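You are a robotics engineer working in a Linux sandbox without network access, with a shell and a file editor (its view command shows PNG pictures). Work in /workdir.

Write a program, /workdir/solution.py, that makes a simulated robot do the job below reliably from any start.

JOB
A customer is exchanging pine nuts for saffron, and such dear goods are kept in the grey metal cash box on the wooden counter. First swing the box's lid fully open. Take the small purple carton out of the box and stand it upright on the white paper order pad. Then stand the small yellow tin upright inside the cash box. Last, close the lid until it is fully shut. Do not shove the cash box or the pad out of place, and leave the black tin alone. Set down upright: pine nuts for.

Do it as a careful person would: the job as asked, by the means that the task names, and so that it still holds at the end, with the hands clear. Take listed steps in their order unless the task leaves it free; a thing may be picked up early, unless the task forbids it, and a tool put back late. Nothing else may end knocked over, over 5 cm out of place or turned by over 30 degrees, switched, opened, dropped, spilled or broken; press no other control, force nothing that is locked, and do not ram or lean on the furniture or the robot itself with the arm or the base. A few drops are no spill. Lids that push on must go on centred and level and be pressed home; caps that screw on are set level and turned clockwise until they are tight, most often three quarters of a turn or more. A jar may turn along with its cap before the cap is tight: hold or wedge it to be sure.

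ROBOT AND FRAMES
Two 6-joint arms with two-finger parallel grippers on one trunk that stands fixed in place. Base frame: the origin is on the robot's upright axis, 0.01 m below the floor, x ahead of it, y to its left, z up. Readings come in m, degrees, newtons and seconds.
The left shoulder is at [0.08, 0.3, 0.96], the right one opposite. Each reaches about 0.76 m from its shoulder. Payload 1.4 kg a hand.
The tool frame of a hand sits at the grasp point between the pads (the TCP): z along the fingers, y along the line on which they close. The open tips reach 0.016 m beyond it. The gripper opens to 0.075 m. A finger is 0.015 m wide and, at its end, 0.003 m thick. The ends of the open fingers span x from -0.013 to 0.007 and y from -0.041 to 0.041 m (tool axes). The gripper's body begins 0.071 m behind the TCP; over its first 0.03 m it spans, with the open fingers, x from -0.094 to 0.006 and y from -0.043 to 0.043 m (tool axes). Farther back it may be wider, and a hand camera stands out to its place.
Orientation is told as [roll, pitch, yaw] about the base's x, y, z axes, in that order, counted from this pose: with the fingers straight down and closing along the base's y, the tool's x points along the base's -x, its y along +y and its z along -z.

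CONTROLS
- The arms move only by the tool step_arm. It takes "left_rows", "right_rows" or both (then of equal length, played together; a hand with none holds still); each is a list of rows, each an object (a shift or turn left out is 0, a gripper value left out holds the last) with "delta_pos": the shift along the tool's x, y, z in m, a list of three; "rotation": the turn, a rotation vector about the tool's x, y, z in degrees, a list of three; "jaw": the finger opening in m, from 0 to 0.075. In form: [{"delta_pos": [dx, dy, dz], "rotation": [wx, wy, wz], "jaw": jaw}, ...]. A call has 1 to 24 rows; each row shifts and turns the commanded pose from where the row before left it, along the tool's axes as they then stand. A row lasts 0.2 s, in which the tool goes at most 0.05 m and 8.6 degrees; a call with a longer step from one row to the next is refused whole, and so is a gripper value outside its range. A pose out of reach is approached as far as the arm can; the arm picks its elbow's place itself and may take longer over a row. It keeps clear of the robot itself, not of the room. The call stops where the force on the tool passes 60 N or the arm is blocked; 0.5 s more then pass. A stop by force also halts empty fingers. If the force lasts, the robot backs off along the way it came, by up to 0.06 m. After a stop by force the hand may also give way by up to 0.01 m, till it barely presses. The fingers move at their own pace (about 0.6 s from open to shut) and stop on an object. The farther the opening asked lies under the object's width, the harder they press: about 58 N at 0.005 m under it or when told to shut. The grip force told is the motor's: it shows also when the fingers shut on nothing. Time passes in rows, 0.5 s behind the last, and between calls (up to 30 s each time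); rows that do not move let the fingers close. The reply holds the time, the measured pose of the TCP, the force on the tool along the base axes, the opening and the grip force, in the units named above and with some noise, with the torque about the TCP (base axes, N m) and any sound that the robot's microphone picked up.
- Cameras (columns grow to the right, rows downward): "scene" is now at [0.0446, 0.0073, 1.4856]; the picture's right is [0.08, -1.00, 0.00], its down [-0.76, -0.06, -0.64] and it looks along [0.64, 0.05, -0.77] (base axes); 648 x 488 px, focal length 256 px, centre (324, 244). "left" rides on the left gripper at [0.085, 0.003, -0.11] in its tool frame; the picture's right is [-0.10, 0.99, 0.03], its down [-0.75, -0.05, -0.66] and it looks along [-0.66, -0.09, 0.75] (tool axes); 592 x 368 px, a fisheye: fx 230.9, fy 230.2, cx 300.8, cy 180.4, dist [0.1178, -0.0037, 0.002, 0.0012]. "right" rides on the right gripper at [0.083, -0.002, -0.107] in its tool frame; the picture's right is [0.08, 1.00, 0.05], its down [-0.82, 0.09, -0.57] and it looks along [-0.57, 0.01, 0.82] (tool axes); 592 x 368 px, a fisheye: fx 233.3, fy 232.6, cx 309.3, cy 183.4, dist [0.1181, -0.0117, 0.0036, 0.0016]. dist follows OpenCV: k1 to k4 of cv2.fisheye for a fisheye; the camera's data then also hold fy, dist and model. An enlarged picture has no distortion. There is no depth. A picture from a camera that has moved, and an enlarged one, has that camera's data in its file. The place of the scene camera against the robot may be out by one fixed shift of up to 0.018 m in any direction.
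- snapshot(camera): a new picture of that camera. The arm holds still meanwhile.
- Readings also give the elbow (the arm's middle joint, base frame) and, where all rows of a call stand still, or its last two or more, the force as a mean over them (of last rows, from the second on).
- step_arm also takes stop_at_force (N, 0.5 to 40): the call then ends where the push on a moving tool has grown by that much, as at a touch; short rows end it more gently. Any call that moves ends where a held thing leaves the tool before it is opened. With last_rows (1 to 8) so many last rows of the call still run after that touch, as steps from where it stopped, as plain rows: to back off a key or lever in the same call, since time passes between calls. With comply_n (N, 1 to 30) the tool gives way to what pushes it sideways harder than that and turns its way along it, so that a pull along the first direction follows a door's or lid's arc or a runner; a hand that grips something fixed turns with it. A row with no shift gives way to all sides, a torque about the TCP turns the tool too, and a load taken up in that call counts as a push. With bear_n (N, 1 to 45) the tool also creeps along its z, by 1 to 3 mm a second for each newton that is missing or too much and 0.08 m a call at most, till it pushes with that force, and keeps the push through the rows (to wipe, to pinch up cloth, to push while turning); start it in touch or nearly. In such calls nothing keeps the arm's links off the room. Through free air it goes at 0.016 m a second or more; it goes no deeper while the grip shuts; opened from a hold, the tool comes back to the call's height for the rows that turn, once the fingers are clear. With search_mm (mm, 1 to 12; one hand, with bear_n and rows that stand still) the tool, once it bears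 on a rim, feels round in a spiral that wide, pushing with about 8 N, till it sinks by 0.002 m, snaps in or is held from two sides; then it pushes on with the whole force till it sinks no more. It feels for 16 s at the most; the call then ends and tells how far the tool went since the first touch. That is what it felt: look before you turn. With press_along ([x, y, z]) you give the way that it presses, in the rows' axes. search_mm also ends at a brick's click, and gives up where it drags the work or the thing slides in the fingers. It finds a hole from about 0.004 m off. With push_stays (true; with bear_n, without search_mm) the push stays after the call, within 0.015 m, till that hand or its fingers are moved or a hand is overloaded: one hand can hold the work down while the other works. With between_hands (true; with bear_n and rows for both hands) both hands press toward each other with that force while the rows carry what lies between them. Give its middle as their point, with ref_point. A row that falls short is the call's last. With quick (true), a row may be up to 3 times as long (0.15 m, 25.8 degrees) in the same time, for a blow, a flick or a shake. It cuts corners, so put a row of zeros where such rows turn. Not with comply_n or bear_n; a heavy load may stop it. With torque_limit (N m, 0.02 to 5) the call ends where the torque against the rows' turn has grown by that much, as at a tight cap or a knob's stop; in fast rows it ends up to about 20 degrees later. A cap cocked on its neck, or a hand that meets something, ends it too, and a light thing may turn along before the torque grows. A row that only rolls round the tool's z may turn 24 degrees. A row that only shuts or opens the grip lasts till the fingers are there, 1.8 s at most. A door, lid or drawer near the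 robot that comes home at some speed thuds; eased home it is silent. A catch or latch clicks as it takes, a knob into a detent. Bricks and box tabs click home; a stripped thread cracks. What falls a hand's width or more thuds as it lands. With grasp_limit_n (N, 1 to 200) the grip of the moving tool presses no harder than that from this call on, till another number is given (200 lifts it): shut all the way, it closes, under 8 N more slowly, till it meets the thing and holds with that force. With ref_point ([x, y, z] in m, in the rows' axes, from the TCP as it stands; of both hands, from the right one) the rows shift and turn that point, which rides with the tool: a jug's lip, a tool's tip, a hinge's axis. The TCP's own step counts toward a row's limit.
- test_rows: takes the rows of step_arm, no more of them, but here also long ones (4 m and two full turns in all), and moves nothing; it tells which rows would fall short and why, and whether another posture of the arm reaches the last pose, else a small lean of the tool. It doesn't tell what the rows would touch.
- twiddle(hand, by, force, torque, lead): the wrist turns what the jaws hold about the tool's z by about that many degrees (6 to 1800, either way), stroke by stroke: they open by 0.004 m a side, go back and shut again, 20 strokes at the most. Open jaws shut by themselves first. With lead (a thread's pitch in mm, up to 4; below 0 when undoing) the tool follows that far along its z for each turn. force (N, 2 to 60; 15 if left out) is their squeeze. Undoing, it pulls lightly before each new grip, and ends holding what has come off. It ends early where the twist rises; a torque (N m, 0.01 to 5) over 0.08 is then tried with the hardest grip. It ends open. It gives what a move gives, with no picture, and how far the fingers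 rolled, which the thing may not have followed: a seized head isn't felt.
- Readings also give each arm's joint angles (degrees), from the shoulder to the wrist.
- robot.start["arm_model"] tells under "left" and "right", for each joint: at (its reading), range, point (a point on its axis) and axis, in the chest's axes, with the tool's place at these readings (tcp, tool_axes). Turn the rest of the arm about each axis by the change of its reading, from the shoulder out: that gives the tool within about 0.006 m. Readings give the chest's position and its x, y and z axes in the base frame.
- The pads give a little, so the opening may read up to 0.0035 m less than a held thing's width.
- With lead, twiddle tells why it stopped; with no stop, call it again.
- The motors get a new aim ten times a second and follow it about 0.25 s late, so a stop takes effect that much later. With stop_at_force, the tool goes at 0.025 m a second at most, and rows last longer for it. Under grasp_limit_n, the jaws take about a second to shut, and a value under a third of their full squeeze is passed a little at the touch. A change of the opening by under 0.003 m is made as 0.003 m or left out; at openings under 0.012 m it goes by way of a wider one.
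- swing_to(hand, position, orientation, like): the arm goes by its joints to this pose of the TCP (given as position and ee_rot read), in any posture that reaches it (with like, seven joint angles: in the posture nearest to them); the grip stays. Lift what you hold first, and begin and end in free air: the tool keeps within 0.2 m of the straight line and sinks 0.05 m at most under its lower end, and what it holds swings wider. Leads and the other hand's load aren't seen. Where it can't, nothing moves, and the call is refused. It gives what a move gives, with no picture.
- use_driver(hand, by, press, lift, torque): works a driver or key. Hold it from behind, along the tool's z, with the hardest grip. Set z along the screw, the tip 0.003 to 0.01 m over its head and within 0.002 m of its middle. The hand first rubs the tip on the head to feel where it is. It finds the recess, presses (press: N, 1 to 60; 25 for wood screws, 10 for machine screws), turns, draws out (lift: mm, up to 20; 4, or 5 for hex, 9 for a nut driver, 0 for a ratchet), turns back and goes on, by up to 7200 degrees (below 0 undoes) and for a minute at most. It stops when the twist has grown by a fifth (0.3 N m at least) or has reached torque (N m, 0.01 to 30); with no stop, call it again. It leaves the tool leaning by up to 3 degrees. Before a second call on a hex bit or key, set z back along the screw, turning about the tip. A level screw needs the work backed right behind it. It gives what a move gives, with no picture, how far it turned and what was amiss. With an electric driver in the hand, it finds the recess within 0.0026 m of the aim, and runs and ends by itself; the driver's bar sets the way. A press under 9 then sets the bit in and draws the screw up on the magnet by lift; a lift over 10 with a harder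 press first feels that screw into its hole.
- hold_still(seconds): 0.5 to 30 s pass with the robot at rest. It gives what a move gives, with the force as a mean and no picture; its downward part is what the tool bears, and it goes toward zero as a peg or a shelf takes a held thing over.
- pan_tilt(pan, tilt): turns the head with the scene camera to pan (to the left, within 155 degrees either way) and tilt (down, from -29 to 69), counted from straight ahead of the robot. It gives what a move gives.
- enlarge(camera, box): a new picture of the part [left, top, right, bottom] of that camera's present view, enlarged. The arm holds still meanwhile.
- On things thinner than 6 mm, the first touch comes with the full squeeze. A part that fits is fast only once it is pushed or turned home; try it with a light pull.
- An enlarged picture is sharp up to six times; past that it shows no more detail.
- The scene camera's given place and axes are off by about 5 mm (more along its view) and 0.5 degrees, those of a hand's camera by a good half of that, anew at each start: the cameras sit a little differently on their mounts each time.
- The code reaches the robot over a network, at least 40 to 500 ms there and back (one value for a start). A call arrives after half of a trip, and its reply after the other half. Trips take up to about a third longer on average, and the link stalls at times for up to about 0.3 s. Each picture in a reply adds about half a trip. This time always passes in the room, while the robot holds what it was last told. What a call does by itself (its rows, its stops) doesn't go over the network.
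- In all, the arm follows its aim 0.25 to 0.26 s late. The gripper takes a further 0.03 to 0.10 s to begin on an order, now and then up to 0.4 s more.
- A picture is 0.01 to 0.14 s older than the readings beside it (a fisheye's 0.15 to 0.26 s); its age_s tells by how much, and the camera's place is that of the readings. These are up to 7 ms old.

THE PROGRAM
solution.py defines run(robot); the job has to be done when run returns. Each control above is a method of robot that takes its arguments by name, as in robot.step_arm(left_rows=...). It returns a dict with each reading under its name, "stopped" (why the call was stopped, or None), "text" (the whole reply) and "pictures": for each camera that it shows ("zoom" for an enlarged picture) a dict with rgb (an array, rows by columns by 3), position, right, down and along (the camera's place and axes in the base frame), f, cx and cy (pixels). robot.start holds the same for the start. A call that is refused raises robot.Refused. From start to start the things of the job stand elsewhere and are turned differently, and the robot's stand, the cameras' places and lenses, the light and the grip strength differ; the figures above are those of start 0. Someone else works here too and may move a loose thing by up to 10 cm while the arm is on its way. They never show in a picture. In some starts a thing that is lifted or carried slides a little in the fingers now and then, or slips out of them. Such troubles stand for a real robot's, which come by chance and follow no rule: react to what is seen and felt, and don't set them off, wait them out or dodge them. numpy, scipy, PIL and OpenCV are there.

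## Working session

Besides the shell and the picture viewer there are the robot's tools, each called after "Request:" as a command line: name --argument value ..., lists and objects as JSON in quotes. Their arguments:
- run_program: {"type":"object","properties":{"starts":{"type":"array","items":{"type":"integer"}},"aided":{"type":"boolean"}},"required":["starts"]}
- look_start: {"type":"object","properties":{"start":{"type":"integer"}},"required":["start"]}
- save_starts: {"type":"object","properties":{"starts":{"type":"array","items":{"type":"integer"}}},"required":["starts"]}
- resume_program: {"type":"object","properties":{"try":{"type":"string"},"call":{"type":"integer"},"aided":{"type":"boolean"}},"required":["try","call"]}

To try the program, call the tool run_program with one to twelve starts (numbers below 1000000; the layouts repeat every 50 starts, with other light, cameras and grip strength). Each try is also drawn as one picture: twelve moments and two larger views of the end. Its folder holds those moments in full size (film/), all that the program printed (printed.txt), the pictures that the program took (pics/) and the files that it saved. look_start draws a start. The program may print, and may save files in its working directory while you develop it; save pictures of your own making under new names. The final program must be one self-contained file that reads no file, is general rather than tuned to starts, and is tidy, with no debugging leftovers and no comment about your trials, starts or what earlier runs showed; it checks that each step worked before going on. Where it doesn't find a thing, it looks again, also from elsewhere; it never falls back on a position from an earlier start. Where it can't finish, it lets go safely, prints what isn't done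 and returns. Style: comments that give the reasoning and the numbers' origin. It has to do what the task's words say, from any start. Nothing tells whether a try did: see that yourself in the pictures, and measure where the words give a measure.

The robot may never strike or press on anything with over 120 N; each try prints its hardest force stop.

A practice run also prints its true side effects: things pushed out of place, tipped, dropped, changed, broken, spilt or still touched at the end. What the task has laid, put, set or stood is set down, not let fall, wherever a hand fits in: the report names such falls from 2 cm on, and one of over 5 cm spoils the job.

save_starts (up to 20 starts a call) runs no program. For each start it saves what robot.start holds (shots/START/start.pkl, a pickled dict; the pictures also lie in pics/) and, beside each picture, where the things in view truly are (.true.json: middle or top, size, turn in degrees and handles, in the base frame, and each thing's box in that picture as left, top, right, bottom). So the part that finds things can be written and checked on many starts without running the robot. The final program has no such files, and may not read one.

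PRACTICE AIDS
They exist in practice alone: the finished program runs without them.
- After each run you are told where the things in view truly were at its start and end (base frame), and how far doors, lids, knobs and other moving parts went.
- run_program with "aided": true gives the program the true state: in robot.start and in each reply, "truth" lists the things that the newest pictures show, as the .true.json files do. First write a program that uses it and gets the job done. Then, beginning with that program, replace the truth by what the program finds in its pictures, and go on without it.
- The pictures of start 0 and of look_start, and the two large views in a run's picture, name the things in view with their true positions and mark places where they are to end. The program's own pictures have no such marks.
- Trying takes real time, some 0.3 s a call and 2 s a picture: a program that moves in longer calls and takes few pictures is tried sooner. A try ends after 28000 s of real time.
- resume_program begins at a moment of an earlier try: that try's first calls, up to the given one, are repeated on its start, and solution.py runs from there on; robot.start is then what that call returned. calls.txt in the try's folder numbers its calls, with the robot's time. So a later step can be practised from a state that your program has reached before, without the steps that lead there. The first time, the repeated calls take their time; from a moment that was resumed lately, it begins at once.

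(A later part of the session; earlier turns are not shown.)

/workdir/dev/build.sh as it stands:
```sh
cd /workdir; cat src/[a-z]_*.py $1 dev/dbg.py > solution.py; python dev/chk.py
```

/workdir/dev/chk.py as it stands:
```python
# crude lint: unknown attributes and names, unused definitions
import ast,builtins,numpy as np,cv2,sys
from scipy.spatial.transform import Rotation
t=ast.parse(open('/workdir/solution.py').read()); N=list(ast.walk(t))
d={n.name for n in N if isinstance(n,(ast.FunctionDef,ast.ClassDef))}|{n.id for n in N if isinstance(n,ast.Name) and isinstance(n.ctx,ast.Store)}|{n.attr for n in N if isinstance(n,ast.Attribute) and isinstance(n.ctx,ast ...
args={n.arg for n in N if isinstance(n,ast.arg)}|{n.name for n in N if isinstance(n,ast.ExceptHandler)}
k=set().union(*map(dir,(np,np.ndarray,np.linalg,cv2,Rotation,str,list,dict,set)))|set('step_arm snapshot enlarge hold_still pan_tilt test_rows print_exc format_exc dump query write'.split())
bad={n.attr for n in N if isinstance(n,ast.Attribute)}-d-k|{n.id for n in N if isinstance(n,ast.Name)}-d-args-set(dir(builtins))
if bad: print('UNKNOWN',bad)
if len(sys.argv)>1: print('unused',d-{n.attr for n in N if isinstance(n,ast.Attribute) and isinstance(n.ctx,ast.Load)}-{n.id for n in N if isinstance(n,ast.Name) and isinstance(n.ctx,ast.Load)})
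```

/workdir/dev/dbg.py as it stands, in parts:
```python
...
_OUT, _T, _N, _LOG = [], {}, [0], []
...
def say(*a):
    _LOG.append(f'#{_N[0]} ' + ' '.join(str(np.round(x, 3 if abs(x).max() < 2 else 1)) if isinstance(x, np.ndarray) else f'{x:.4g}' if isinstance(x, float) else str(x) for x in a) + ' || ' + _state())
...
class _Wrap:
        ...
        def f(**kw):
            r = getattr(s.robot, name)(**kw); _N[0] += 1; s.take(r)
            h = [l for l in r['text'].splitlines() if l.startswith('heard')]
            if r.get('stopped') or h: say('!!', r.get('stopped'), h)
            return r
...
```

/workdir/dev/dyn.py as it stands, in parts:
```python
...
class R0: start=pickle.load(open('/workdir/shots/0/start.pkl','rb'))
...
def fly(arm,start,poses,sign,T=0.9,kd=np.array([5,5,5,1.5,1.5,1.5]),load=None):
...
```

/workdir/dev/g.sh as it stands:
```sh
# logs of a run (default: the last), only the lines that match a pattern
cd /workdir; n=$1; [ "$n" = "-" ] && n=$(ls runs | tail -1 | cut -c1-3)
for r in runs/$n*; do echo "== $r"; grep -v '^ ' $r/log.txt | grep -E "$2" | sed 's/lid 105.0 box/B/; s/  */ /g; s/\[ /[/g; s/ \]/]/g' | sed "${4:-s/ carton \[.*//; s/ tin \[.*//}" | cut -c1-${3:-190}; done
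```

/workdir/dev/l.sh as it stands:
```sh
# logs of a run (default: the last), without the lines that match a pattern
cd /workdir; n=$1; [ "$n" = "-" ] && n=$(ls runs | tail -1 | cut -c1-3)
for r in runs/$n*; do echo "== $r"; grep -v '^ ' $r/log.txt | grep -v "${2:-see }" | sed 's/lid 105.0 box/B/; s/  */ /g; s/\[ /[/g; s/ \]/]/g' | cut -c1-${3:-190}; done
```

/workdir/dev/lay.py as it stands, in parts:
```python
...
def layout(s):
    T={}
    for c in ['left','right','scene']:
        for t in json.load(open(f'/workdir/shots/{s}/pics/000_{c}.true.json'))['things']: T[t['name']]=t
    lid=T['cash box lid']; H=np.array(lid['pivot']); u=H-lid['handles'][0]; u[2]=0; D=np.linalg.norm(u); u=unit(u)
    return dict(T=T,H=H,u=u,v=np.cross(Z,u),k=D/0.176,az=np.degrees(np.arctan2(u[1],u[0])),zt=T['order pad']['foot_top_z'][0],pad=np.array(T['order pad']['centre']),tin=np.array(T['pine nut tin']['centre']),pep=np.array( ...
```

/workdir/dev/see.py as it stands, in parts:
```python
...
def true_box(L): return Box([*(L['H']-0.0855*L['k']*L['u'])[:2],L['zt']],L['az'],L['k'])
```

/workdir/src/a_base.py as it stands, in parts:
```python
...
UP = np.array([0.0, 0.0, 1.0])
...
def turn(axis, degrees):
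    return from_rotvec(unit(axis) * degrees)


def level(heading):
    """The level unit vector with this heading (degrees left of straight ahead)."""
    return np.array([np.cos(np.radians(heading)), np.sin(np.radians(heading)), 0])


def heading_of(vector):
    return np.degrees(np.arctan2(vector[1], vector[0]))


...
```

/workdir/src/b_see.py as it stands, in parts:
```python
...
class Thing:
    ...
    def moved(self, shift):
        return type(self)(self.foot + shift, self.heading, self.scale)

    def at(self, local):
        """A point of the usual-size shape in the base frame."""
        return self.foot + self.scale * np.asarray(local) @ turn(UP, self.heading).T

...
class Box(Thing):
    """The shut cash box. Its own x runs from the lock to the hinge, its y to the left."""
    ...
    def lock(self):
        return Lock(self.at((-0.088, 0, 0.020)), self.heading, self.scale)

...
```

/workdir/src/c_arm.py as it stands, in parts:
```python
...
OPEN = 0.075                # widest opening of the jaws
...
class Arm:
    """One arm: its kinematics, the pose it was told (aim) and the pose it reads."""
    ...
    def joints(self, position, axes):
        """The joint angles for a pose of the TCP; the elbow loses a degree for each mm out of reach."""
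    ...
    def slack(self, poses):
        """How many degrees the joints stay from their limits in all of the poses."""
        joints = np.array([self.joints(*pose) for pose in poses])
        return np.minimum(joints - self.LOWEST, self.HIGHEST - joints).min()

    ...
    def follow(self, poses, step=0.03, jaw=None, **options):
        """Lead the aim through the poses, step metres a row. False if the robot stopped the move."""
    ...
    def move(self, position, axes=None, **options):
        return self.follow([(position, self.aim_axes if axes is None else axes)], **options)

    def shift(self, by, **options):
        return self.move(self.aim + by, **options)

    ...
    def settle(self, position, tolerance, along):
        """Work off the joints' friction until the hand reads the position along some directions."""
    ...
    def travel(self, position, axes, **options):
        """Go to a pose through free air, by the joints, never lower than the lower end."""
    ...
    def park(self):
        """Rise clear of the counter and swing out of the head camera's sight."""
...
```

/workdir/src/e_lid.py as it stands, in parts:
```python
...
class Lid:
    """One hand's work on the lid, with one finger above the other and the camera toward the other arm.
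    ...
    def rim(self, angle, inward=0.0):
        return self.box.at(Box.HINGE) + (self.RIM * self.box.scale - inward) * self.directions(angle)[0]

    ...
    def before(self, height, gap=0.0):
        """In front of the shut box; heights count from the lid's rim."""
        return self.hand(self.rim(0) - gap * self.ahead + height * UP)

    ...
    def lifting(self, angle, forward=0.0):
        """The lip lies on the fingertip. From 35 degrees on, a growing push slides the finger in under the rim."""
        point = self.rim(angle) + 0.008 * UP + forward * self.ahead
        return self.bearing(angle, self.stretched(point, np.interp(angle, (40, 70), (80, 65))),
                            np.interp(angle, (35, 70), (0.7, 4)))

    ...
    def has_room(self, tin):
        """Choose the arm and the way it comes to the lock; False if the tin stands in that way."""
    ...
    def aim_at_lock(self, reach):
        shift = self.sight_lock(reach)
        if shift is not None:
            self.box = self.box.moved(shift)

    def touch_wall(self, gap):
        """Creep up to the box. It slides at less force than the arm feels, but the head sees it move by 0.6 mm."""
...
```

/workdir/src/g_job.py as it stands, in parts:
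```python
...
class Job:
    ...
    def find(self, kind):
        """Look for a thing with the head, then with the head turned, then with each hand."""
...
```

```bash
cd /workdir && cat dev/x_flick.py | head -70; sh dev/g.sh 037_start26 'FLICK|RES' 140; sh dev/g.sh 037_start126 'FLICK|RES' 140;  sh dev/g.sh 038 'FLICK|RES' 140; head -c 1500 dev/dyn.py
```

```text
VAR=[(80,35,0,120,10,5,28,8,0),(84,30,0,120,10,5,28,8,0),(88,25,0,120,10,5,28,8,0),(80,35,0,110,10,5,26,8,0),(84,30,0,105,10,5,26,8,0),(80,35,0,135,5,6,32,10,0),(84,30,0,135,0,8,30,10,0),
(80,35,0,148,0,8,32,12,0),(80,35,0,135,10,5,34,10,0),(80,35,0,148,10,5,38,10,0),(80,35,0,120,10,5,28,14,0),(80,35,0,120,10,2,28,10,0),(80,35,0,120,10,5,28,8,0),(84,30,0,120,10,5,28,8,0)]
def run(robot):
    job=Job(robot); job.right.park(); job.left.park()
    lid=Lid(job.arms,job.head,job.find(Box)); lid.has_room(job.find(Tin)); arm=lid.arm
    arm.travel(*lid.before(0.07, 0.05), jaw=OPEN); arm.move(*lid.before(-0.005, 0.05)); lid.sight_lock(0.05)
    lid.touch_wall(-0.022,0.04); lead=(arm.aim - arm.position) @ lid.ahead
    arm.move(*lid.before(-0.03, 0.025), step=0.01); lid.sight_lock(0.024)
    H=lambda:np.array(_T['cash box lid']['handles'][0]); Y=lambda:heading_of(np.array(_T['cash box lid']['pivot'])-H())
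    h0,y0,b0=H(),Y(),lid.box; res=[]
    try:
      for t0,low,g0,stroke,pitch,f1,end,fwd,brake in VAR:
        h=H(); pv=np.array(_T['cash box lid']['pivot']); b=Box(b0.foot,b0.heading+Y()-y0,b0.scale); lid.box=b.moved(b0.lock().foot-b.lock().foot+h-h0); u=lid.ahead=level(b.heading); start,ax=lid.hand(lid.rim(0)-low/1000*UP,t0)
        arm.move(start+0.01*UP-0.025*u,ax, step=0.02)
        arm.move(start - 0.02*u, step=0.01); arm.settle(start, 0.002, UP[None]); arm.shift((0.019-g0/1000 + lead) * u, step=0.005); z0=arm.position[2]-start[2]
        top = arm.aim + stroke/1000*UP + f1/1000*u, turn(level(lid.box.heading + 90), pitch) @ arm.aim_axes
        p,a=lid.lifting(end); arm.heard=''; p=p+fwd/1000*u; P=[top]+([(p-brake/1000*UP,a)] if brake else [])+[(p,a)]
        if arm.slack(P)<0: res.append('lim'); continue
        arm.follow(P, step=0.15, quick=True)
        ang=_T['cash box lid']['now']; tl=_T['cash box']['tilt']; c='c' if 'click' in arm.heard else ''; th=lid.tip_height(); d=(_T['cash box lid']['pivot']-pv)@u*1000
        say('flick',stroke,pitch,end,z0,(arm.position-arm.aim)*1000)
        res.append(f"{abs(ang):.0f}{c}{'T' if tl>3 else '' if ang>3 else '^' if th>0.02 else '_'}/{d:.0f}")
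        if ang>3 or tl>3: arm.follow([lid.lifting(x) for x in [*range(end,2,-5),0]],step=0.01)
        if tl>3 or th<0.02: arm.move(*lid.before(-0.02), step=0.01)
        arm.shift(-(0.025+(arm.aim-lid.before(0)[0])@u)*u,step=0.01)
    finally: print('RES',arm.side,lid.skew,' '.join(f'{r:7}' for r in res))
== runs/037_start26
== runs/037_start126
== runs/038_start126
# rough model of the arm's own lag (PD joints, point masses), to see how the fingertip strays in a quick move
from see import *
exec(open('/workdir/src/c_arm.py').read()+open('/workdir/src/e_lid.py').read())
class R0: start=pickle.load(open('/workdir/shots/0/start.pkl','rb'))
def chain(arm,q):
    out, across = level(q[0]), level(q[0] + 90)
    upper, fore, link = (turn(across, a) @ UP for a in np.cumsum(q[1:4]) - [0, arm.KINK, 0])
    sq=np.cross(across,link); p,ax=arm.pose(q)
    s=arm.base+arm.SHOULDER*out; e=s+arm.UPPER*upper; w=e+arm.FORE*fore; w2=w+arm.WRIST*link
    O=[arm.base,s,e,w,w2,w2]; A=[UP,across,across,across,-sq,ax[:,2]]
    M=[((s+e)/2,1.47,2),((e+w)/2,0.98,3),(w+0.06*link,0.47,4),(w2+0.04*ax[:,2],0.4,5),(w2+0.09*ax[:,2]+0.02*ax[:,0],0.7,6)]
    def J(P,n=6): return np.array([np.cross(A[i],P-O[i])*(i<n) for i in range(6)]).T
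    H=np.diag([.032]*3+[.004]*3)+sum(m*J(P,n).T@J(P,n) for P,m,n in M)
    return p,ax,H,J
def fly(arm,start,poses,sign,T=0.9,kd=np.array([5,5,5,1.5,1.5,1.5]),load=None):
    P=[start]
    for p,a in poses:
        p0,a0=P[-1]; P+=[((p0+p)/2,a0@from_rotvec(rotvec(a0.T@a)/2)),(p,a)]
    Q=np.radians([arm.joints(*x) for x in P]); q=Q[0].copy(); v=np.zeros(6); dt=0.004; tr=[]
    for t in np.arange(0,T,dt):
        qc=np.array([np.interp(t,np.arange(len(Q))*0.1,Q[:,i]) for i in range(6)])
        p,ax,H,J=chain(arm,np.degrees(q)); tip=p+TIP*ax[:,2]-sign*OPEN/2*ax[:,1]; tr.append(tip)
        tau=arm.STIFFNESS*(qc-q)
        if load is not N
```

```bash
cd /workdir && for r in runs/037* runs/038*; do echo "$r $(grep RES $r/printed.txt)"; done; tail -n +22 dev/dyn.py; cat dev/t23.py | head -30; python -c "import mujoco" ; pip list 2>/dev/null | head -40 | tr -s ' ' | tr '\n' ';'
```

```text
runs/037_start126 RES left 0 0T/-4   0T/2    0T/-9   0T/-3   0T/-0   0T/2    0T/8    0T/-0   0^/2    0^/-38  0T/1    0^/-4   0^/4    0T/-11 
runs/037_start13 RES right 0 33/1    30/1    31/0    27/4    23/4    32/5    28/7    33/7    38/-1   41/1    31/5    34/0    32/0    31/-1  
runs/037_start26 RES left 0 0T/0    34/-2   0T/-5   18T/3   0^/-12  35T/2   31T/-3  32T/-3  lim     lim     lim     lim     lim     lim    
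runs/037_start37 RES right 0 35/4    29/5    32/4    29/6    34/0    0c^/-5  0c^/2   0c^/4   0c^/-7  0c^/-8  35/5    37/2    40/-7   0c^/-9 
runs/037_start5 RES right 8 28/2    28/1    31/-1   25/4    23/2    33/2    31/3    33/2    35/1    41/0    29/4    29/1    29/-1   29/-2  
runs/037_start54 RES left 0 30/4    30/2    28/3    25/7    23/5    32/5    25/12   32/1    34/7    39/1    30/6    31/1    28/5    23/5   
runs/038_start126 
        p,ax,H,J=chain(arm,np.degrees(q)); tip=p+TIP*ax[:,2]-sign*OPEN/2*ax[:,1]; tr.append(tip)
        tau=arm.STIFFNESS*(qc-q)
        if load is not None and tip[2]>load: tau=tau+J(tip).T@(-2.2*UP)
        v=np.linalg.solve(H+dt*np.diag(kd),H@v+dt*tau); q=q+dt*v
    return np.array(tr)
if __name__=='__main__':
  arm=Arm(R0,'left')
  for s in (0,3):
    box=true_things(layout(s)['T'])[Box]; ahead=level(box.heading); left=level(box.heading+90)
    for roll,tilt,skew,d,lean,pitch,hold in ((-90,80,-5,.09,.04,0,15),(-90,80,-5,.13,.04,0,15),(90,75,0,.149,.04,0,17),(90,75,0,.149,.12,0,25),(90,75,0,.149,.04,0,35),(90,75,0,.149,.1,0,38),(90,75,0,.149,.16,0,20),(90,75,0,.12,.08,0,20),(90,75,0,.11,.1,15,22),(90,75,0,.149,.15,15,30)):
        lid=Lid(box,arm,box.heading+skew,roll); st=lid.hand(lid.rim(0)-0.035*UP,tilt)
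        top=(st[0]+d*unit(UP+lean*ahead),turn(left,pitch)@st[1]); h=lid.bearing(hold,lid.hand(lid.rim(hold),tilt-pitch/2),1.5)
        tr=fly(arm,st,[top,h],np.sign(st[1][2,1]),load=lid.rim(0)[2])-box.at(HINGE)
        z=tr[:,2]; r=np.where(z>0,np.hypot(tr@ahead,z),-tr@ahead)-RIM*box.scale; n=z.argmax(); f=lambda a,zz:np.interp(zz,z[:n+1],a[:n+1],right=np.nan)
        zs=[0,.02,.04,.06,.08,.1]
        print(s,roll,tilt,d,lean,pitch,hold,'out',np.round(f(r,zs)*1000),f'max {r.max()*1000:.0f} min {r.min()*1000:.0f} side {(tr@left).min()*1000:.0f} {(tr@left).max()*1000:.0f} v {f(np.gradient(z)/.004,0):.2f} top {z.max():.3f}')
from dyn import *
import dyn,re
dyn.say=lambda *a:None
arm=Arm(R0,'left')
def sim(s,skew,stroke,pitch,hold,fwd,lean=0.04):
    L=layout(s); box=true_box(L); lid=Lid(arm,None,box); lid.skew=skew; ahead=lid.ahead; left=level(box.heading+90)
    st=lid.before(-0.035); top=(st[0]+stroke*unit(UP+lean*ahead),turn(left,pitch)@st[1]); h=lid.lifting(hold); h=(h[0]+fwd*ahead,h[1])
    tr=fly(arm,st,[top,h],np.sign(st[1][2,1]),load=lid.rim(0)[2])-box.at(Box.HINGE)
    z=tr[:,2]; r=np.where(z>0,np.hypot(tr@ahead,z),-tr@ahead)-lid.RIM*box.scale; n=z.argmax(); f=lambda a,zz:np.interp(zz,z[:n+1],a[:n+1],right=np.nan)
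    return f"out {np.round(f(r,[0,.02,.04,.06])*1000)} max {r.max()*1000:.0f} min {r.min()*1000:.0f} side {(tr@left).min()*1000:.0f} {(tr@left).max()*1000:.0f} v {f(np.gradient(z)/.004,0):.2f} top {z.max():.3f}"
VAR=[(.149,15,32,.005),(.12,15,25,0),(.12,15,25,.008),(.12,15,32,0),(.149,0,30,0),(.149,8,30,.005),(.149,25,38,.005),(.10,20,25,.005),(.149,15,38,0),(.12,8,25,0)]
if __name__=='__main__':
  for s in (26,5,13,4):
    k=int(re.search(r'lid plan (\S+)',open(f'../runs/034_start{s}/log.txt').read())[1]); R=open(f'../runs/034_start{s}/printed.txt').read().split()[1:]
    for v,r in zip(VAR,R): print(s,v,sim(s,k,*v),r)
```

```bash
cd /workdir && for r in runs/034*; do echo "$r $(grep RES $r/printed.txt)"; done; grep -h -m3 'FLICK\|flick' runs/038*/log.txt | cut -c1-150; cat > dev/t23.py <<'E'
from dyn import *
import dyn,re
dyn.say=lambda *a:None
def sim(s,side,skew,stroke,pitch,hold,fwd,f1=0.005):
    arm=Arm(R0,side)
    L=layout(s); box=true_box(L); lid=Lid([arm],None,box); lid.skew=skew; ahead=lid.ahead; left=level(box.heading+90)
    st=lid.before(-0.035); top=(st[0]+stroke*UP+f1*ahead,turn(left,pitch)@st[1]); h=lid.lifting(hold,fwd)
    tr=fly(arm,st,[top,h],np.sign(st[1][2,1]),load=lid.rim(0)[2])-box.at(Box.HINGE)
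    z=tr[:,2]; r=np.where(z>0,np.hypot(tr@ahead,z),-tr@ahead)-lid.RIM*box.scale; n=z.argmax(); f=lambda a,zz:np.interp(zz,z[:n+1],a[:n+1],right=np.nan)
    return f"out {np.round(f(r,[-.02,0,.02,.04,.06,.08])*1000)} max {r.max()*1000:.0f} min {r.min()*1000:.0f} side {(tr@left).min()*1000:.0f} {(tr@left).max()*1000:.0f} v {f(np.gradient(z)/.004,[0,.02])} top {z.max():.3f} dq {np.round(arm.joints(*top)-arm.joints(*st))} sl {arm.slack([top,h]):.0f}"
if __name__=='__main__':
  for s,side,k in ((26,'left',0),(29,'left',-8),(37,'right',8),(5,'right',15),(13,'right',0)):
    for v in Lid.FLICKS[1:]: print(s,v,sim(s,side,k,*v,0.012))
E
cd dev; python t23.py
```

```text
runs/034_start13 RES -0c^/-1  -0c^/0   -0^/2    -0c^/2   30/1     -0c^/0   -0c^/-0  27/0     -0c^/0   25/0    
runs/034_start26 RES -0c^/-2  -0c^/-2  -0c^/-4  -0c^/-3  -0c^/-4  -0c^/-3  -0c^/-4  32/-2    -0c^/-3  -0c^/-5 
runs/034_start3 RES -0c^/11  -0c^/-1  31/2     35/0     -0c^/-1  -0c^/2   -0c^/0   28/1     -0c^/0   25/-1   
runs/034_start4 RES -0c^/1   -0c^/0   30/-1    33/1     31/-1    33/2     -0c^/-1  28/1     40/-1    25/2    
runs/034_start5 RES -0^/0    -0c^/-1  -0^/1    -0^/1    -0^/1    -0^/0    -0^/0    -0^/2    -0^/2    -0^/2   
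runs/034_start6 RES -0c^/0   -0c^/0   -0^/-1   -0c^/1   -0c^/0   -0c^/0  
26 (0.125, 10, 30) out [-1. -3. -6. -5. -2.  5.] max 60 min -18 side -4 5 v [0.79 0.9 ] top 0.173 dq [  1. -24. -22.  57.  -1.  -3.] sl 22
26 (0.149, 12, 38) out [-2. -4. -6. -6. -3.  3.] max 92 min -26 side -5 7 v [0.87 1.01] top 0.214 dq [  1. -25. -29.  66.  -2.  -3.] sl 22
26 (0.149, 25, 42) out [ -5. -10. -13. -14. -11.  -6.] max 114 min -30 side -8 9 v [0.96 1.13] top 0.243 dq [  2. -20. -45.  90.  -4.  -6.] sl 19
29 (0.125, 10, 30) out [-1. -3. -5. -5. -2.  4.] max 50 min -24 side -7 9 v [0.73 0.85] top 0.168 dq [  1. -15. -22.  48.  -3.  -6.] sl 17
29 (0.149, 12, 38) out [-1. -4. -6. -6. -3.  2.] max 79 min -35 side -10 11 v [0.8  0.95] top 0.209 dq [  1. -15. -29.  57.  -3.  -7.] sl 16
29 (0.149, 25, 42) out [ -5.  -9. -13. -14. -12.  -8.] max 97 min -43 side -18 13 v [0.88 1.07] top 0.231 dq [  3. -10. -47.  82.  -8. -12.] sl 11
37 (0.125, 10, 30) out [-1. -3. -5. -4. -0.  6.] max 55 min -22 side -10 9 v [0.76 0.88] top 0.166 dq [ -1. -19. -23.  53.   3.   7.] sl 14
37 (0.149, 12, 38) out [-1. -4. -6. -5. -1.  5.] max 86 min -32 side -13 12 v [0.84 0.98] top 0.206 dq [ -2. -19. -30.  63.   4.   8.] sl 13
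37 (0.149, 25, 42) out [ -4.  -8. -11. -11.  -8.  -3.] max 105 min -37 side -16 21 v [0.92 1.09] top 0.231 dq [ -4. -15. -45.  86.  10.  15.] sl 6
5 (0.125, 10, 30) out [-1. -3. -5. -4. -0.  6.] max 54 min -21 side -10 8 v [0.77 0.89] top 0.170 dq [ -1. -22. -21.  54.   3.   6.] sl 18
5 (0.149, 12, 38) out [-1. -3. -5. -5. -1.  4.] max 85 min -31 side -12 11 v [0.85 0.99] top 0.211 dq [ -2. -23. -28.  63.   4.   7.] sl 16
5 (0.149, 25, 42) out [ -4.  -7. -10. -10.  -8.  -3.] max 104 min -37 side -15 18 v [0.93 1.1 ] top 0.236 dq [ -3. -19. -42.  85.   9.  13.] sl 10
13 (0.125, 10, 30) out [-1. -4. -6. -5. -2.  5.] max 54 min -23 side -8 6 v [0.73 0.85] top 0.166 dq [ -1. -15. -23.  49.   2.   5.] sl 17
13 (0.149, 12, 38) out [-1. -5. -7. -7. -4.  2.] max 84 min -33 side -10 8 v [0.81 0.96] top 0.207 dq [ -1. -15. -30.  58.   3.   6.] sl 17
13 (0.149, 25, 42) out [ -5. -10. -14. -16. -14.  -8.] max 102 min -39 side -12 16 v [0.89 1.08] top 0.230 dq [ -2.  -9. -49.  85.   7.  11.] sl 12
```

```bash
cd /workdir && ls runs/037_start13 runs/037_start13/film | tr '\n' ' '; grep -h "on the way" -r runs/037* runs/036* runs/035* --include=*.txt | cut -c1-160 | head; sh dev/l.sh 046_start26 | grep -A16 '^#337' | cut -c1-110
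```

```text
runs/037_start13: calls.txt film film.png log.txt out.pkl pics printed.txt solution.py  runs/037_start13/film: 00_0s.png 01_11s.png 02_22s.png 03_38s.png 04_50s.png 05_69s.png 06_79s.png 07_98s.png 08_112s.png 09_137s.png 10_156s.png 11_176s.png #337 FLICK 0.125 10 [-6.6 1.3 8.7] || lid 35.4 box -29,-8 y7 t3 carton [0.603, 0.141, 0.925] t3 y96
#340 lock shift [-0.1 1.7 10.] 0.9066 || lid 33.1 box -28,-8 y7 t5
#341 under [-4. -1.9 33.7] || lid 63.6 box -31,-8 y7 t0 carton [0.601, 0.141, 0.924] t0 y96
#342 inside [-6.9 6.1 35.] || lid 73.8 box -31,-8 y7 t0
#343 arc 65 [-4.9 3. 2.9] || lid 73.6 box -31,-8 y7 t0
#344 arc 74 [-7.4 0.8 5.7] || lid 73.6 box -31,-8 y7 t0
#345 arc 82 [-6.4 1.1 4.6] || lid 73.6 box -31,-8 y7 t0
#346 arc 89 [-6.7 0.1 6.] || lid 73.6 box -31,-8 y7 t0
#347 arc 95 [-5.8 0.6 6.3] || lid 73.6 box -31,-8 y7 t0
#348 arc 101 [-6.8 0.8 7.1] || lid 73.6 box -31,-8 y7 t0
#349 arc 104 [-6.5 -0.6 7.2] || lid 73.6 box -31,-8 y7 t0
#350 let go || lid 73.8 box -31,-8 y7 t0
#351 !! None ['heard: click'] || lid -0.0 box -31,-8 y7 t0
#353 pushed [-3.3 -3.3 0.] || lid -0.0 box -31,-8 y7 t0
#355 wood behind 1 || lid -0.0 box -31,-8 y7 t0
#361 lid plan left -8 True || lid -0.0 box -31,-8 y7 t0
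#366 lock shift [0.3 -3.3 11.7] 0.8213 || lid -0.0 box -31,-8 y7 t0
```

```bash
cd /workdir && printf 'def run(robot):\n    pass\n' > solution.py
```

```text
(no output)
```

Request:
resume_program --try "045_start26" --call 63 --aided true

```text
start 26: the program ran to its end; ended at 50 s after 0 calls; force stops 0; side effects: cash box lid is still touched; picture: runs/047_start26/film.png
truly, at the start (base frame, m): cash box lid middle [0.58, 0.147, 0.963], turned to -0.0 degrees (shut 0.0, open 105.0); saffron carton middle [0.563, 0.147, 0.924], turned 88.0 degrees; order pad middle [0.715, -0.14, 0.894], turned -93.0 degrees; pine nut tin middle [0.464, -0.125, 0.921], turned -171.0 degrees; pepper tin middle [0.484, -0.253, 0.921], turned 128.0 degrees; cash box middle [0.582, 0.146, 0.915], turned -92.0 degrees
truly, at the end (base frame, m): cash box lid middle [0.612, 0.145, 1.011], turned to 39.0 degrees (shut 0.0, open 105.0); saffron carton middle [0.564, 0.146, 0.924], turned 88.0 degrees; order pad middle [0.715, -0.14, 0.894], turned -93.0 degrees; pine nut tin middle [0.464, -0.125, 0.921], turned -171.0 degrees; cash box middle [0.582, 0.146, 0.915], turned -92.0 degrees; pepper tin middle [0.484, -0.253, 0.921], turned 128.0 degrees
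truly, parts that move: cash box lid turns from 0 (shut) to 105 (open) degrees: -0 at the start, -0 to 39 on the way, 39 at the end; cash register void key slides from 0 (shut) to 4 (open) mm: -0 at the start, -0 to -0 on the way, -0 at the end
```

Request:
resume_program --try "039_start4" --call 48 --aided true

```text
start 4: the program ran to its end; ended at 53 s after 0 calls; force stops 0; side effects: cash box lid is still touched; picture: runs/048_start4/film.png
truly, at the start (base frame, m): cash box lid middle [0.654, 0.168, 0.99], turned to -0.0 degrees (shut 0.0, open 105.0); saffron carton middle [0.635, 0.168, 0.944], turned 90.0 degrees; order pad middle [0.662, -0.06, 0.914], turned -57.0 degrees; pine nut tin middle [0.493, -0.117, 0.939], turned 6.0 degrees; pepper tin middle [0.489, -0.195, 0.939], turned 89.0 degrees; cash box middle [0.656, 0.168, 0.938], turned -90.0 degrees; cash register drawer middle [0.721, -0.411, 0.944], slid to 0.0 (shut 0.0, open 0.24)
truly, at the end (base frame, m): cash box lid middle [0.685, 0.168, 1.039], turned to 34.5 degrees (shut 0.0, open 105.0); saffron carton middle [0.637, 0.167, 0.944], turned 90.0 degrees; order pad middle [0.662, -0.06, 0.914], turned -57.0 degrees; pine nut tin middle [0.493, -0.117, 0.939], turned 6.0 degrees; cash box middle [0.657, 0.168, 0.938], turned -90.0 degrees; pepper tin middle [0.489, -0.195, 0.939], turned 89.0 degrees; cash register total key middle [0.712, -0.417, 1.078], slid to -0.0 (shut 0.0, open 0.004); cash register void key middle [0.721, -0.261, 1.078], slid to -0.0 (shut 0.0, open 0.004)
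truly, parts that move: cash box lid turns from 0 (shut) to 105 (open) degrees: -0 at the start, -0 to 34.5 on the way, 34.5 at the end; cash register drawer slides from 0 (shut) to 240 (open) mm: 0 at the start, 0 to 0 on the way, 0 at the end; cash register drawer release key slides from 0 (shut) to 4 (open) mm: -0 at the start, -0 to -0 on the way, -0 at the end; cash register void key slides from 0 (shut) to 4 (open) mm: -0 at the start, -0 to -0 on the way, -0 at the end; cash register total key slides from 0 (shut) to 4 (open) mm: -0 at the start, -0 to -0 on the way, -0 at the end
```

Request:
resume_program --try "046_start26" --call 133 --aided true

```text
start 26: the program ran to its end; ended at 110 s after 0 calls; force stops 0; side effects: none; picture: runs/049_start26/film.png
truly, at the start (base frame, m): cash box lid middle [0.58, 0.147, 0.963], turned to -0.0 degrees (shut 0.0, open 105.0); saffron carton middle [0.563, 0.147, 0.924], turned 88.0 degrees; order pad middle [0.715, -0.14, 0.894], turned -93.0 degrees; pine nut tin middle [0.464, -0.125, 0.921], turned -171.0 degrees; pepper tin middle [0.484, -0.253, 0.921], turned 128.0 degrees; cash box middle [0.582, 0.146, 0.915], turned -92.0 degrees
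truly, at the end (base frame, m): cash box lid middle [0.558, 0.143, 0.963], turned to -0.0 degrees (shut 0.0, open 105.0); saffron carton middle [0.607, 0.143, 0.924], turned 94.0 degrees; order pad middle [0.715, -0.14, 0.894], turned -93.0 degrees; pine nut tin middle [0.464, -0.125, 0.921], turned -171.0 degrees; cash box middle [0.56, 0.143, 0.915], turned -89.0 degrees; pepper tin middle [0.484, -0.253, 0.921], turned 128.0 degrees
truly, parts that move: cash box lid turns from 0 (shut) to 105 (open) degrees: -0 at the start, -0 to -0 on the way, -0 at the end; cash register void key slides from 0 (shut) to 4 (open) mm: -0 at the start, -0 to -0 on the way, -0 at the end
```

```bash
cd /workdir && cat > dev/x_flick.py <<'E'
VAR=[(149,12,5,25,25),(149,12,5,30,35),(149,12,5,20,20),(149,25,5,25,25),(149,25,0,30,35),(149,25,0,20,25),(149,18,3,25,30),(135,10,5,24,22),(125,10,5,24,20),(149,25,5,35,35),(149,12,5,15,25),(149,25,0,15,30),(149,12,5,25,25),(149,25,0,25,30)]
def run(robot):
    job=Job(robot); job.right.park(); job.left.park()
    lid=Lid(job.arms,job.head,job.find(Box)); lid.has_room(job.find(Tin)); arm=lid.arm
    arm.travel(*lid.before(0.07, 0.05), jaw=OPEN); arm.move(*lid.before(-0.005, 0.05)); lid.aim_at_lock(0.05)
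    lid.touch_wall(0.04); lead=(arm.aim - arm.position) @ lid.ahead
    arm.move(*lid.before(-0.03, 0.025), step=0.01); lid.aim_at_lock(0.024)
    H=lambda:np.array(_T['cash box lid']['handles'][0]); Y=lambda:heading_of(np.array(_T['cash box lid']['pivot'])-H())
    h0,y0,b0=H(),Y(),lid.box; res=[]
    try:
      for stroke,pitch,f1,end,fwd,*more in VAR:
        h=H(); pv=np.array(_T['cash box lid']['pivot']); b=Box(b0.foot,b0.heading+Y()-y0,b0.scale); lid.box=b.moved(b0.lock().foot-b.lock().foot+h-h0); u=lid.ahead=level(b.heading); start,ax=lid.before(-0.035)
        arm.move(start+0.01*UP-0.025*u,ax, step=0.02)
        arm.move(start - 0.02*u, step=0.01); arm.settle(start, 0.002, UP[None]); arm.shift((0.019 + lead) * u, step=0.005); z0=arm.position[2]-start[2]
        top = arm.aim + stroke/1000*UP + f1/1000*u, turn(level(lid.box.heading + 90), pitch) @ arm.aim_axes
        arm.heard=''; P=[top,lid.lifting(end,fwd/1000)]+([lid.lifting(more[0],more[1]/1000)] if more else [])
        if arm.slack(P)<0: res.append('lim'); continue
        n0=robot.hold_still(seconds=0.5)['t']; arm.follow(P, step=0.15, quick=True)
        ang=_T['cash box lid']['now']; tl=_T['cash box']['tilt']; c='c' if 'click' in arm.heard else ''
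        say('flick',stroke,pitch,end,z0,(arm.position-arm.aim)*1000,robot.hold_still(seconds=0.5)['t']-n0)
        if ang>3 or tl>3: arm.follow([lid.lifting(x) for x in [*range(end,2,-5),0]],step=0.01)
        if tl>3: arm.move(*lid.before(-0.02), step=0.01)
        arm.shift(-(0.025+(arm.aim-lid.before(0)[0])@u)*u,step=0.01); d=(_T['cash box lid']['pivot']-pv)@u*1000
        res.append(f"{abs(ang):.0f}{c}{f'T{tl}' if tl>2 else ''}/{d:.0f}")
    finally: print('RES',arm.side,lid.skew,' '.join(f'{r:8}' for r in res))
E
sh dev/build.sh dev/x_flick.py
```

```text
(no output)
```

Request:
run_program --starts '[26,37,126,76]' --aided true

```text
start 26: the program ran to its end; ended at 196 s after 162 calls; force stops 0; side effects: none; picture: runs/050_start26/film.png
truly, at the start (base frame, m): cash box lid middle [0.58, 0.147, 0.963], turned to -0.0 degrees (shut 0.0, open 105.0); saffron carton middle [0.563, 0.147, 0.924], turned 88.0 degrees; order pad middle [0.715, -0.14, 0.894], turned -93.0 degrees; pine nut tin middle [0.464, -0.125, 0.921], turned -171.0 degrees; pepper tin middle [0.484, -0.253, 0.921], turned 128.0 degrees; cash box middle [0.582, 0.146, 0.915], turned -92.0 degrees
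truly, at the end (base frame, m): cash box lid middle [0.549, 0.146, 0.963], turned to -0.0 degrees (shut 0.0, open 105.0); saffron carton middle [0.552, 0.146, 0.924], turned 87.0 degrees; order pad middle [0.715, -0.14, 0.894], turned -93.0 degrees; pine nut tin middle [0.464, -0.125, 0.921], turned -171.0 degrees; cash box top [0.551, 0.146, 0.894], turned -90.0 degrees; cash box middle [0.551, 0.146, 0.915], turned -90.0 degrees; pepper tin middle [0.484, -0.253, 0.921], turned 128.0 degrees
truly, parts that move: cash box lid turns from 0 (shut) to 105 (open) degrees: -0 at the start, -0 to 32.2 on the way, -0 at the end; cash register void key slides from 0 (shut) to 4 (open) mm: -0 at the start, -0 to -0 on the way, -0 at the end
RES left 0 0c/-6    0/-2     0c/-4    0c/-2    0/0      0/0      0c/-3    0/-7     32T6/-0  0c/-2    0c/-3    0/0      0c/-4    0/-2

start 37: the program ran to its end; ended at 206 s after 178 calls; force stops 0; side effects: cash box was pushed out of place; picture: runs/050_start37/film.png
truly, at the start (base frame, m): cash box lid middle [0.492, 0.058, 0.976], turned to -0.0 degrees (shut 0.0, open 105.0); saffron carton middle [0.475, 0.056, 0.937], turned 99.0 degrees; order pad middle [0.502, -0.255, 0.907], turned 163.0 degrees; pine nut tin middle [0.482, -0.158, 0.932], turned -129.0 degrees; pepper tin middle [0.365, -0.341, 0.932], turned 38.0 degrees; cash box middle [0.494, 0.058, 0.928], turned -81.0 degrees; cash register drawer release key middle [0.605, -0.48, 1.071], slid to -0.0 (shut 0.0, open 0.004); cash register void key middle [0.603, -0.428, 1.071], slid to -0.0 (shut 0.0, open 0.004); cash register total key middle [0.608, -0.584, 1.071], slid to -0.0 (shut 0.0, open 0.004); cash register drawer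 middle [0.616, -0.577, 0.937], slid to 0.0 (shut 0.0, open 0.24); cash register juice key middle [0.655, -0.478, 1.071], slid to -0.0 (shut 0.0, open 0.004); cash register bag key middle [0.653, -0.426, 1.071], slid to -0.0 (shut 0.0, open 0.004); cash register chestnuts key middle [0.656, -0.53, 1.071], slid to -0.0 (shut 0.0, open 0.004); cash register parsley key middle [0.658, -0.582, 1.071], slid to -0.0 (shut 0.0, open 0.004)
truly, at the end (base frame, m): cash box lid middle [0.562, 0.066, 0.976], turned to -0.0 degrees (shut 0.0, open 105.0); order pad middle [0.502, -0.255, 0.907], turned 163.0 degrees; pine nut tin middle [0.482, -0.158, 0.932], turned -129.0 degrees; cash box middle [0.564, 0.066, 0.928], turned -80.0 degrees; pepper tin middle [0.365, -0.341, 0.932], turned 38.0 degrees
truly, parts that move: cash box lid turns from 0 (shut) to 105 (open) degrees: -0 at the start, -0 to 40.5 on the way, -0 at the end; cash register drawer release key slides from 0 (shut) to 4 (open) mm: -0 at the start, -0 to -0 on the way, -0 at the end; cash register void key slides from 0 (shut) to 4 (open) mm: -0 at the start, -0 to -0 on the way, -0 at the end; cash register total key slides from 0 (shut) to 4 (open) mm: -0 at the start, -0 to -0 on the way, -0 at the end; cash register drawer slides from 0 (shut) to 240 (open) mm: 0 at the start, 0 to 0 on the way, 0 at the end; cash register juice key slides from 0 (shut) to 4 (open) mm: -0 at the start, -0 to -0 on the way, -0 at the end; cash register bag key slides from 0 (shut) to 4 (open) mm: -0 at the start, -0 to -0 on the way, -0 at the end; cash register chestnuts key slides from 0 (shut) to 4 (open) mm: -0 at the start, -0 to -0 on the way, -0 at the end
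RES right 15 0c/3     40/23    0c/-5    0c/0     0c/-2    0/3      0/1      30/13    32/8     0c/-1    24/5     0/1      34/16    0c/0

start 126: the program ran to its end; ended at 192 s after 150 calls; force stops 0; side effects: none; picture: runs/050_start126/film.png
truly, at the start (base frame, m): cash box lid middle [0.58, 0.147, 0.963], turned to -0.0 degrees (shut 0.0, open 105.0); saffron carton middle [0.563, 0.147, 0.924], turned 88.0 degrees; order pad middle [0.715, -0.14, 0.894], turned -93.0 degrees; pine nut tin middle [0.464, -0.125, 0.921], turned -171.0 degrees; pepper tin middle [0.484, -0.253, 0.921], turned 128.0 degrees; cash box middle [0.582, 0.146, 0.915], turned -92.0 degrees
truly, at the end (base frame, m): cash box lid middle [0.594, 0.144, 0.963], turned to -0.0 degrees (shut 0.0, open 105.0); saffron carton middle [0.649, 0.145, 0.924], turned 90.0 degrees; order pad middle [0.715, -0.14, 0.894], turned -93.0 degrees; pine nut tin middle [0.464, -0.125, 0.921], turned -171.0 degrees; cash box middle [0.596, 0.144, 0.915], turned -90.0 degrees; pepper tin middle [0.484, -0.253, 0.921], turned 128.0 degrees
truly, parts that move: cash box lid turns from 0 (shut) to 105 (open) degrees: -0 at the start, -0 to -0 on the way, -0 at the end; cash register void key slides from 0 (shut) to 4 (open) mm: -0 at the start, -0 to -0 on the way, -0 at the end
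RES left 0 0/-5     0/4      0T32/8   0/1      0/0      0/0      0/0      0/-2     0T37/4   0/0      0/0      0/0      0/2      0/0

start 76: the program ran to its end; ended at 216 s after 163 calls; force stops 0; side effects: none; picture: runs/050_start76/film.png
truly, at the start (base frame, m): cash box lid middle [0.58, 0.147, 0.963], turned to -0.0 degrees (shut 0.0, open 105.0); saffron carton middle [0.563, 0.147, 0.924], turned 88.0 degrees; order pad middle [0.715, -0.14, 0.894], turned -93.0 degrees; pine nut tin middle [0.464, -0.125, 0.921], turned -171.0 degrees; pepper tin middle [0.484, -0.253, 0.921], turned 128.0 degrees; cash box middle [0.582, 0.146, 0.915], turned -92.0 degrees
truly, at the end (base frame, m): cash box lid middle [0.558, 0.144, 0.963], turned to -0.0 degrees (shut 0.0, open 105.0); saffron carton middle [0.613, 0.102, 0.924], turned 90.0 degrees; order pad middle [0.715, -0.14, 0.894], turned -93.0 degrees; pine nut tin middle [0.464, -0.125, 0.921], turned -171.0 degrees; cash box middle [0.56, 0.144, 0.915], turned -90.0 degrees; pepper tin middle [0.484, -0.253, 0.921], turned 128.0 degrees
truly, parts that move: cash box lid turns from 0 (shut) to 105 (open) degrees: -0 at the start, -0 to -0 on the way, -0 at the end; cash register void key slides from 0 (shut) to 4 (open) mm: -0 at the start, -0 to -0 on the way, -0 at the end
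RES left 0 0c/-2    0/-0     0/2      0/-4     0/0      0/0      0/0      0c/-6    0T40/4   0/0      0c/-10   0/0      0c/-7    0/0
```

```bash
cd /workdir && grep -h flick runs/050_start26/log.txt | cut -c1-75; sed -i '1s/.*/VAR=[(149,12,12,32,14),(148,12,20,32,14),(146,12,30,32,14),(148,25,20,35,14),(146,25,32,35,14),(142,25,45,35,14),(149,0,12,30,14),(148,0,20,30,14),(149,-12,4,28,14),(149,-12,14,28,14),(149,-25,4,28,14),(149,-25,14,28,14),(149,6,15,30,14),(148,18,24,32,14)]/' dev/x_flick.py; sh dev/build.sh dev/x_flick.py
```

```text
#61 flick 149 12 25 0.003672 [-0.4 -1.8  5.9] 2.2 || lid -0.0 box -2,-1 y1 
#68 flick 149 12 30 0.004572 [ 0.7 -0.9  6.2] 2.2 || lid -0.0 box -4,-1 y1 
#75 flick 149 12 20 0.003172 [-1.056 -1.125  1.584] 2.1 || lid -0.0 box -8,
#82 flick 149 25 25 0.004472 [-1.355 -1.405 -1.096] 2.5 || lid -0.0 box -10
#89 flick 149 25 30 0.004172 [-1.  -3.2 -2. ] 2.5 || lid -0.0 box -10,0 y0 
#96 flick 149 25 20 0.004072 [-1.553 -1.381 -0.499] 2.4 || lid -0.0 box -10
#103 flick 149 18 25 0.005072 [ 0.85  -0.381  1.662] 2.3 || lid -0.0 box -1
#111 flick 135 10 24 0.001872 [-1.5 -1.9  7.4] 2.2 || lid -0.0 box -20,1 y0
#119 flick 125 10 24 0.001972 [-3.8  0.1 10.8] 2.2 || lid 32.2 box -21,1 y0
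#129 flick 149 25 35 0.002072 [-1.219 -0.019  0.903] 2.4 || lid -0.0 box -2
#137 flick 149 12 15 0.001772 [-1.9 -2.2  2.1] 2.2 || lid -0.0 box -25,0 y2
#145 flick 149 25 15 0.001772 [-1.9 -3.2 -4.2] 2.4 || lid -0.0 box -25,0 y2
#153 flick 149 12 25 0.002472 [-1.7 -2.5  6.3] 2.2 || lid -0.0 box -29,0 y2
#161 flick 149 25 25 0.001972 [-1.4 -2.2 -1. ] 2.4 || lid -0.0 box -31,0 y2
```

Request:
run_program --starts '[26,126,76,54]' --aided true

```text
start 26: the program ran to its end; ended at 204 s after 166 calls; force stops 0; side effects: cash box was pushed out of place; picture: runs/051_start26/film.png
truly, at the start (base frame, m): cash box lid middle [0.58, 0.147, 0.963], turned to -0.0 degrees (shut 0.0, open 105.0); saffron carton middle [0.563, 0.147, 0.924], turned 88.0 degrees; order pad middle [0.715, -0.14, 0.894], turned -93.0 degrees; pine nut tin middle [0.464, -0.125, 0.921], turned -171.0 degrees; pepper tin middle [0.484, -0.253, 0.921], turned 128.0 degrees; cash box middle [0.582, 0.146, 0.915], turned -92.0 degrees
truly, at the end (base frame, m): cash box lid middle [0.515, 0.131, 0.963], turned to -0.0 degrees (shut 0.0, open 105.0); saffron carton middle [0.562, 0.139, 0.924], turned 102.0 degrees; order pad middle [0.715, -0.14, 0.894], turned -93.0 degrees; pine nut tin middle [0.464, -0.125, 0.921], turned -171.0 degrees; cash box top [0.517, 0.131, 0.894], turned -77.0 degrees; cash box middle [0.517, 0.131, 0.915], turned -77.0 degrees; pepper tin middle [0.484, -0.253, 0.921], turned 128.0 degrees
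truly, parts that move: cash box lid turns from 0 (shut) to 105 (open) degrees: -0 at the start, -0 to 43.3 on the way, -0 at the end; cash register void key slides from 0 (shut) to 4 (open) mm: -0 at the start, -0 to -0 on the way, -0 at the end
RES left 0 0c/-3    43/2     0c/6     0/-6     0/-6     0/1      0T19/-32 39/-2    0T33/-3  0T31/-18 0/-4     0/-3     0c/3     0/-5

start 126: the program ran to its end; ended at 198 s after 153 calls; force stops 0; side effects: none; picture: runs/051_start126/film.png
truly, at the start (base frame, m): cash box lid middle [0.58, 0.147, 0.963], turned to -0.0 degrees (shut 0.0, open 105.0); saffron carton middle [0.563, 0.147, 0.924], turned 88.0 degrees; order pad middle [0.715, -0.14, 0.894], turned -93.0 degrees; pine nut tin middle [0.464, -0.125, 0.921], turned -171.0 degrees; pepper tin middle [0.484, -0.253, 0.921], turned 128.0 degrees; cash box middle [0.582, 0.146, 0.915], turned -92.0 degrees
truly, at the end (base frame, m): cash box lid middle [0.589, 0.147, 0.963], turned to -0.0 degrees (shut 0.0, open 105.0); saffron carton middle [0.641, 0.079, 0.924], turned 95.0 degrees; order pad middle [0.715, -0.14, 0.894], turned -93.0 degrees; pine nut tin middle [0.464, -0.125, 0.921], turned -171.0 degrees; cash box middle [0.591, 0.147, 0.915], turned -87.0 degrees; pepper tin middle [0.484, -0.253, 0.921], turned 128.0 degrees
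truly, parts that move: cash box lid turns from 0 (shut) to 105 (open) degrees: -0 at the start, -0 to -0 on the way, -0 at the end; cash register void key slides from 0 (shut) to 4 (open) mm: -0 at the start, -0 to -0 on the way, -0 at the end
RES left 0 0/-40    0/-43    0/16     0/0      0/10     0/19     0T47/4   0T40/2   0T36/3   0T32/3   0/17     0/20     0/-3     0/-2

start 76: the program ran to its end; ended at 254 s after 185 calls; force stops 0; side effects: none; picture: runs/051_start76/film.png
truly, at the start (base frame, m): cash box lid middle [0.58, 0.147, 0.963], turned to -0.0 degrees (shut 0.0, open 105.0); saffron carton middle [0.563, 0.147, 0.924], turned 88.0 degrees; order pad middle [0.715, -0.14, 0.894], turned -93.0 degrees; pine nut tin middle [0.464, -0.125, 0.921], turned -171.0 degrees; pepper tin middle [0.484, -0.253, 0.921], turned 128.0 degrees; cash box middle [0.582, 0.146, 0.915], turned -92.0 degrees
truly, at the end (base frame, m): cash box lid middle [0.606, 0.141, 0.963], turned to -0.0 degrees (shut 0.0, open 105.0); saffron carton middle [0.662, 0.15, 0.924], turned 101.0 degrees; order pad middle [0.715, -0.14, 0.894], turned -93.0 degrees; pine nut tin middle [0.464, -0.125, 0.921], turned -171.0 degrees; cash box middle [0.608, 0.141, 0.915], turned -79.0 degrees; pepper tin middle [0.484, -0.253, 0.921], turned 128.0 degrees
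truly, parts that move: cash box lid turns from 0 (shut) to 105 (open) degrees: -0 at the start, -0 to -0 on the way, -0 at the end; cash register void key slides from 0 (shut) to 4 (open) mm: -0 at the start, -0 to -0 on the way, -0 at the end
RES left 0 0T42/5   0T44/4   0T39/4   0/4      0/-22    0/-14    0T42/7   0T31/6   0T27/5   0T20/7   0T15/7   0T15/5   0T38/1   0T42/4

start 54: the program ran to its end; ended at 260 s after 166 calls; force stops 0; side effects: cash box was pushed out of place; cash box is still touched; picture: runs/051_start54/film.png
truly, at the start (base frame, m): cash box lid middle [0.654, 0.168, 0.99], turned to -0.0 degrees (shut 0.0, open 105.0); saffron carton middle [0.635, 0.168, 0.944], turned 90.0 degrees; order pad middle [0.662, -0.06, 0.914], turned -57.0 degrees; pine nut tin middle [0.493, -0.117, 0.939], turned 6.0 degrees; pepper tin middle [0.489, -0.195, 0.939], turned 89.0 degrees; cash box middle [0.656, 0.168, 0.938], turned -90.0 degrees; cash register drawer middle [0.721, -0.411, 0.944], slid to 0.0 (shut 0.0, open 0.24)
truly, at the end (base frame, m): cash box lid middle [0.806, 0.159, 0.99], turned to -0.0 degrees (shut 0.0, open 105.0); saffron carton middle [0.79, 0.153, 0.944], turned 113.0 degrees; order pad middle [0.662, -0.06, 0.914], turned -57.0 degrees; pine nut tin middle [0.493, -0.117, 0.939], turned 6.0 degrees; cash box middle [0.808, 0.16, 0.938], turned -67.0 degrees; pepper tin middle [0.489, -0.195, 0.939], turned 89.0 degrees; cash register void key middle [0.721, -0.261, 1.078], slid to -0.0 (shut 0.0, open 0.004); cash register bag key middle [0.771, -0.264, 1.078], slid to -0.0 (shut 0.0, open 0.004); cash register granita key middle [0.821, -0.267, 1.078], slid to -0.0 (shut 0.0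, open 0.004); cash register total key middle [0.712, -0.417, 1.078], slid to -0.0 (shut 0.0, open 0.004); cash register drawer release key middle [0.718, -0.313, 1.078], slid to -0.0 (shut 0.0, open 0.004); cash register juice key middle [0.768, -0.316, 1.078], slid to -0.0 (shut 0.0, open 0.004)
truly, parts that move: cash box lid turns from 0 (shut) to 105 (open) degrees: -0 at the start, -0 to 40.9 on the way, -0 at the end; cash register drawer slides from 0 (shut) to 240 (open) mm: 0 at the start, 0 to 0 on the way, 0 at the end; cash register drawer release key slides from 0 (shut) to 4 (open) mm: -0 at the start, -0 to -0 on the way, -0 at the end; cash register void key slides from 0 (shut) to 4 (open) mm: -0 at the start, -0 to -0 on the way, -0 at the end; cash register total key slides from 0 (shut) to 4 (open) mm: -0 at the start, -0 to -0 on the way, -0 at the end; cash register bag key slides from 0 (shut) to 4 (open) mm: -0 at the start, -0 to -0 on the way, -0 at the end; cash register granita key slides from 0 (shut) to 4 (open) mm: -0 at the start, -0 to -0 on the way, -0 at the end; cash register juice key slides from 0 (shut) to 4 (open) mm: -0 at the start, -0 to -0 on the way, -0 at the end
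RES left 0 36/4     35/8     32/13    0c/0     41/4     41/4     26/14    23/17    15/13    10/15    12/23    17/24    33/5     lim
```

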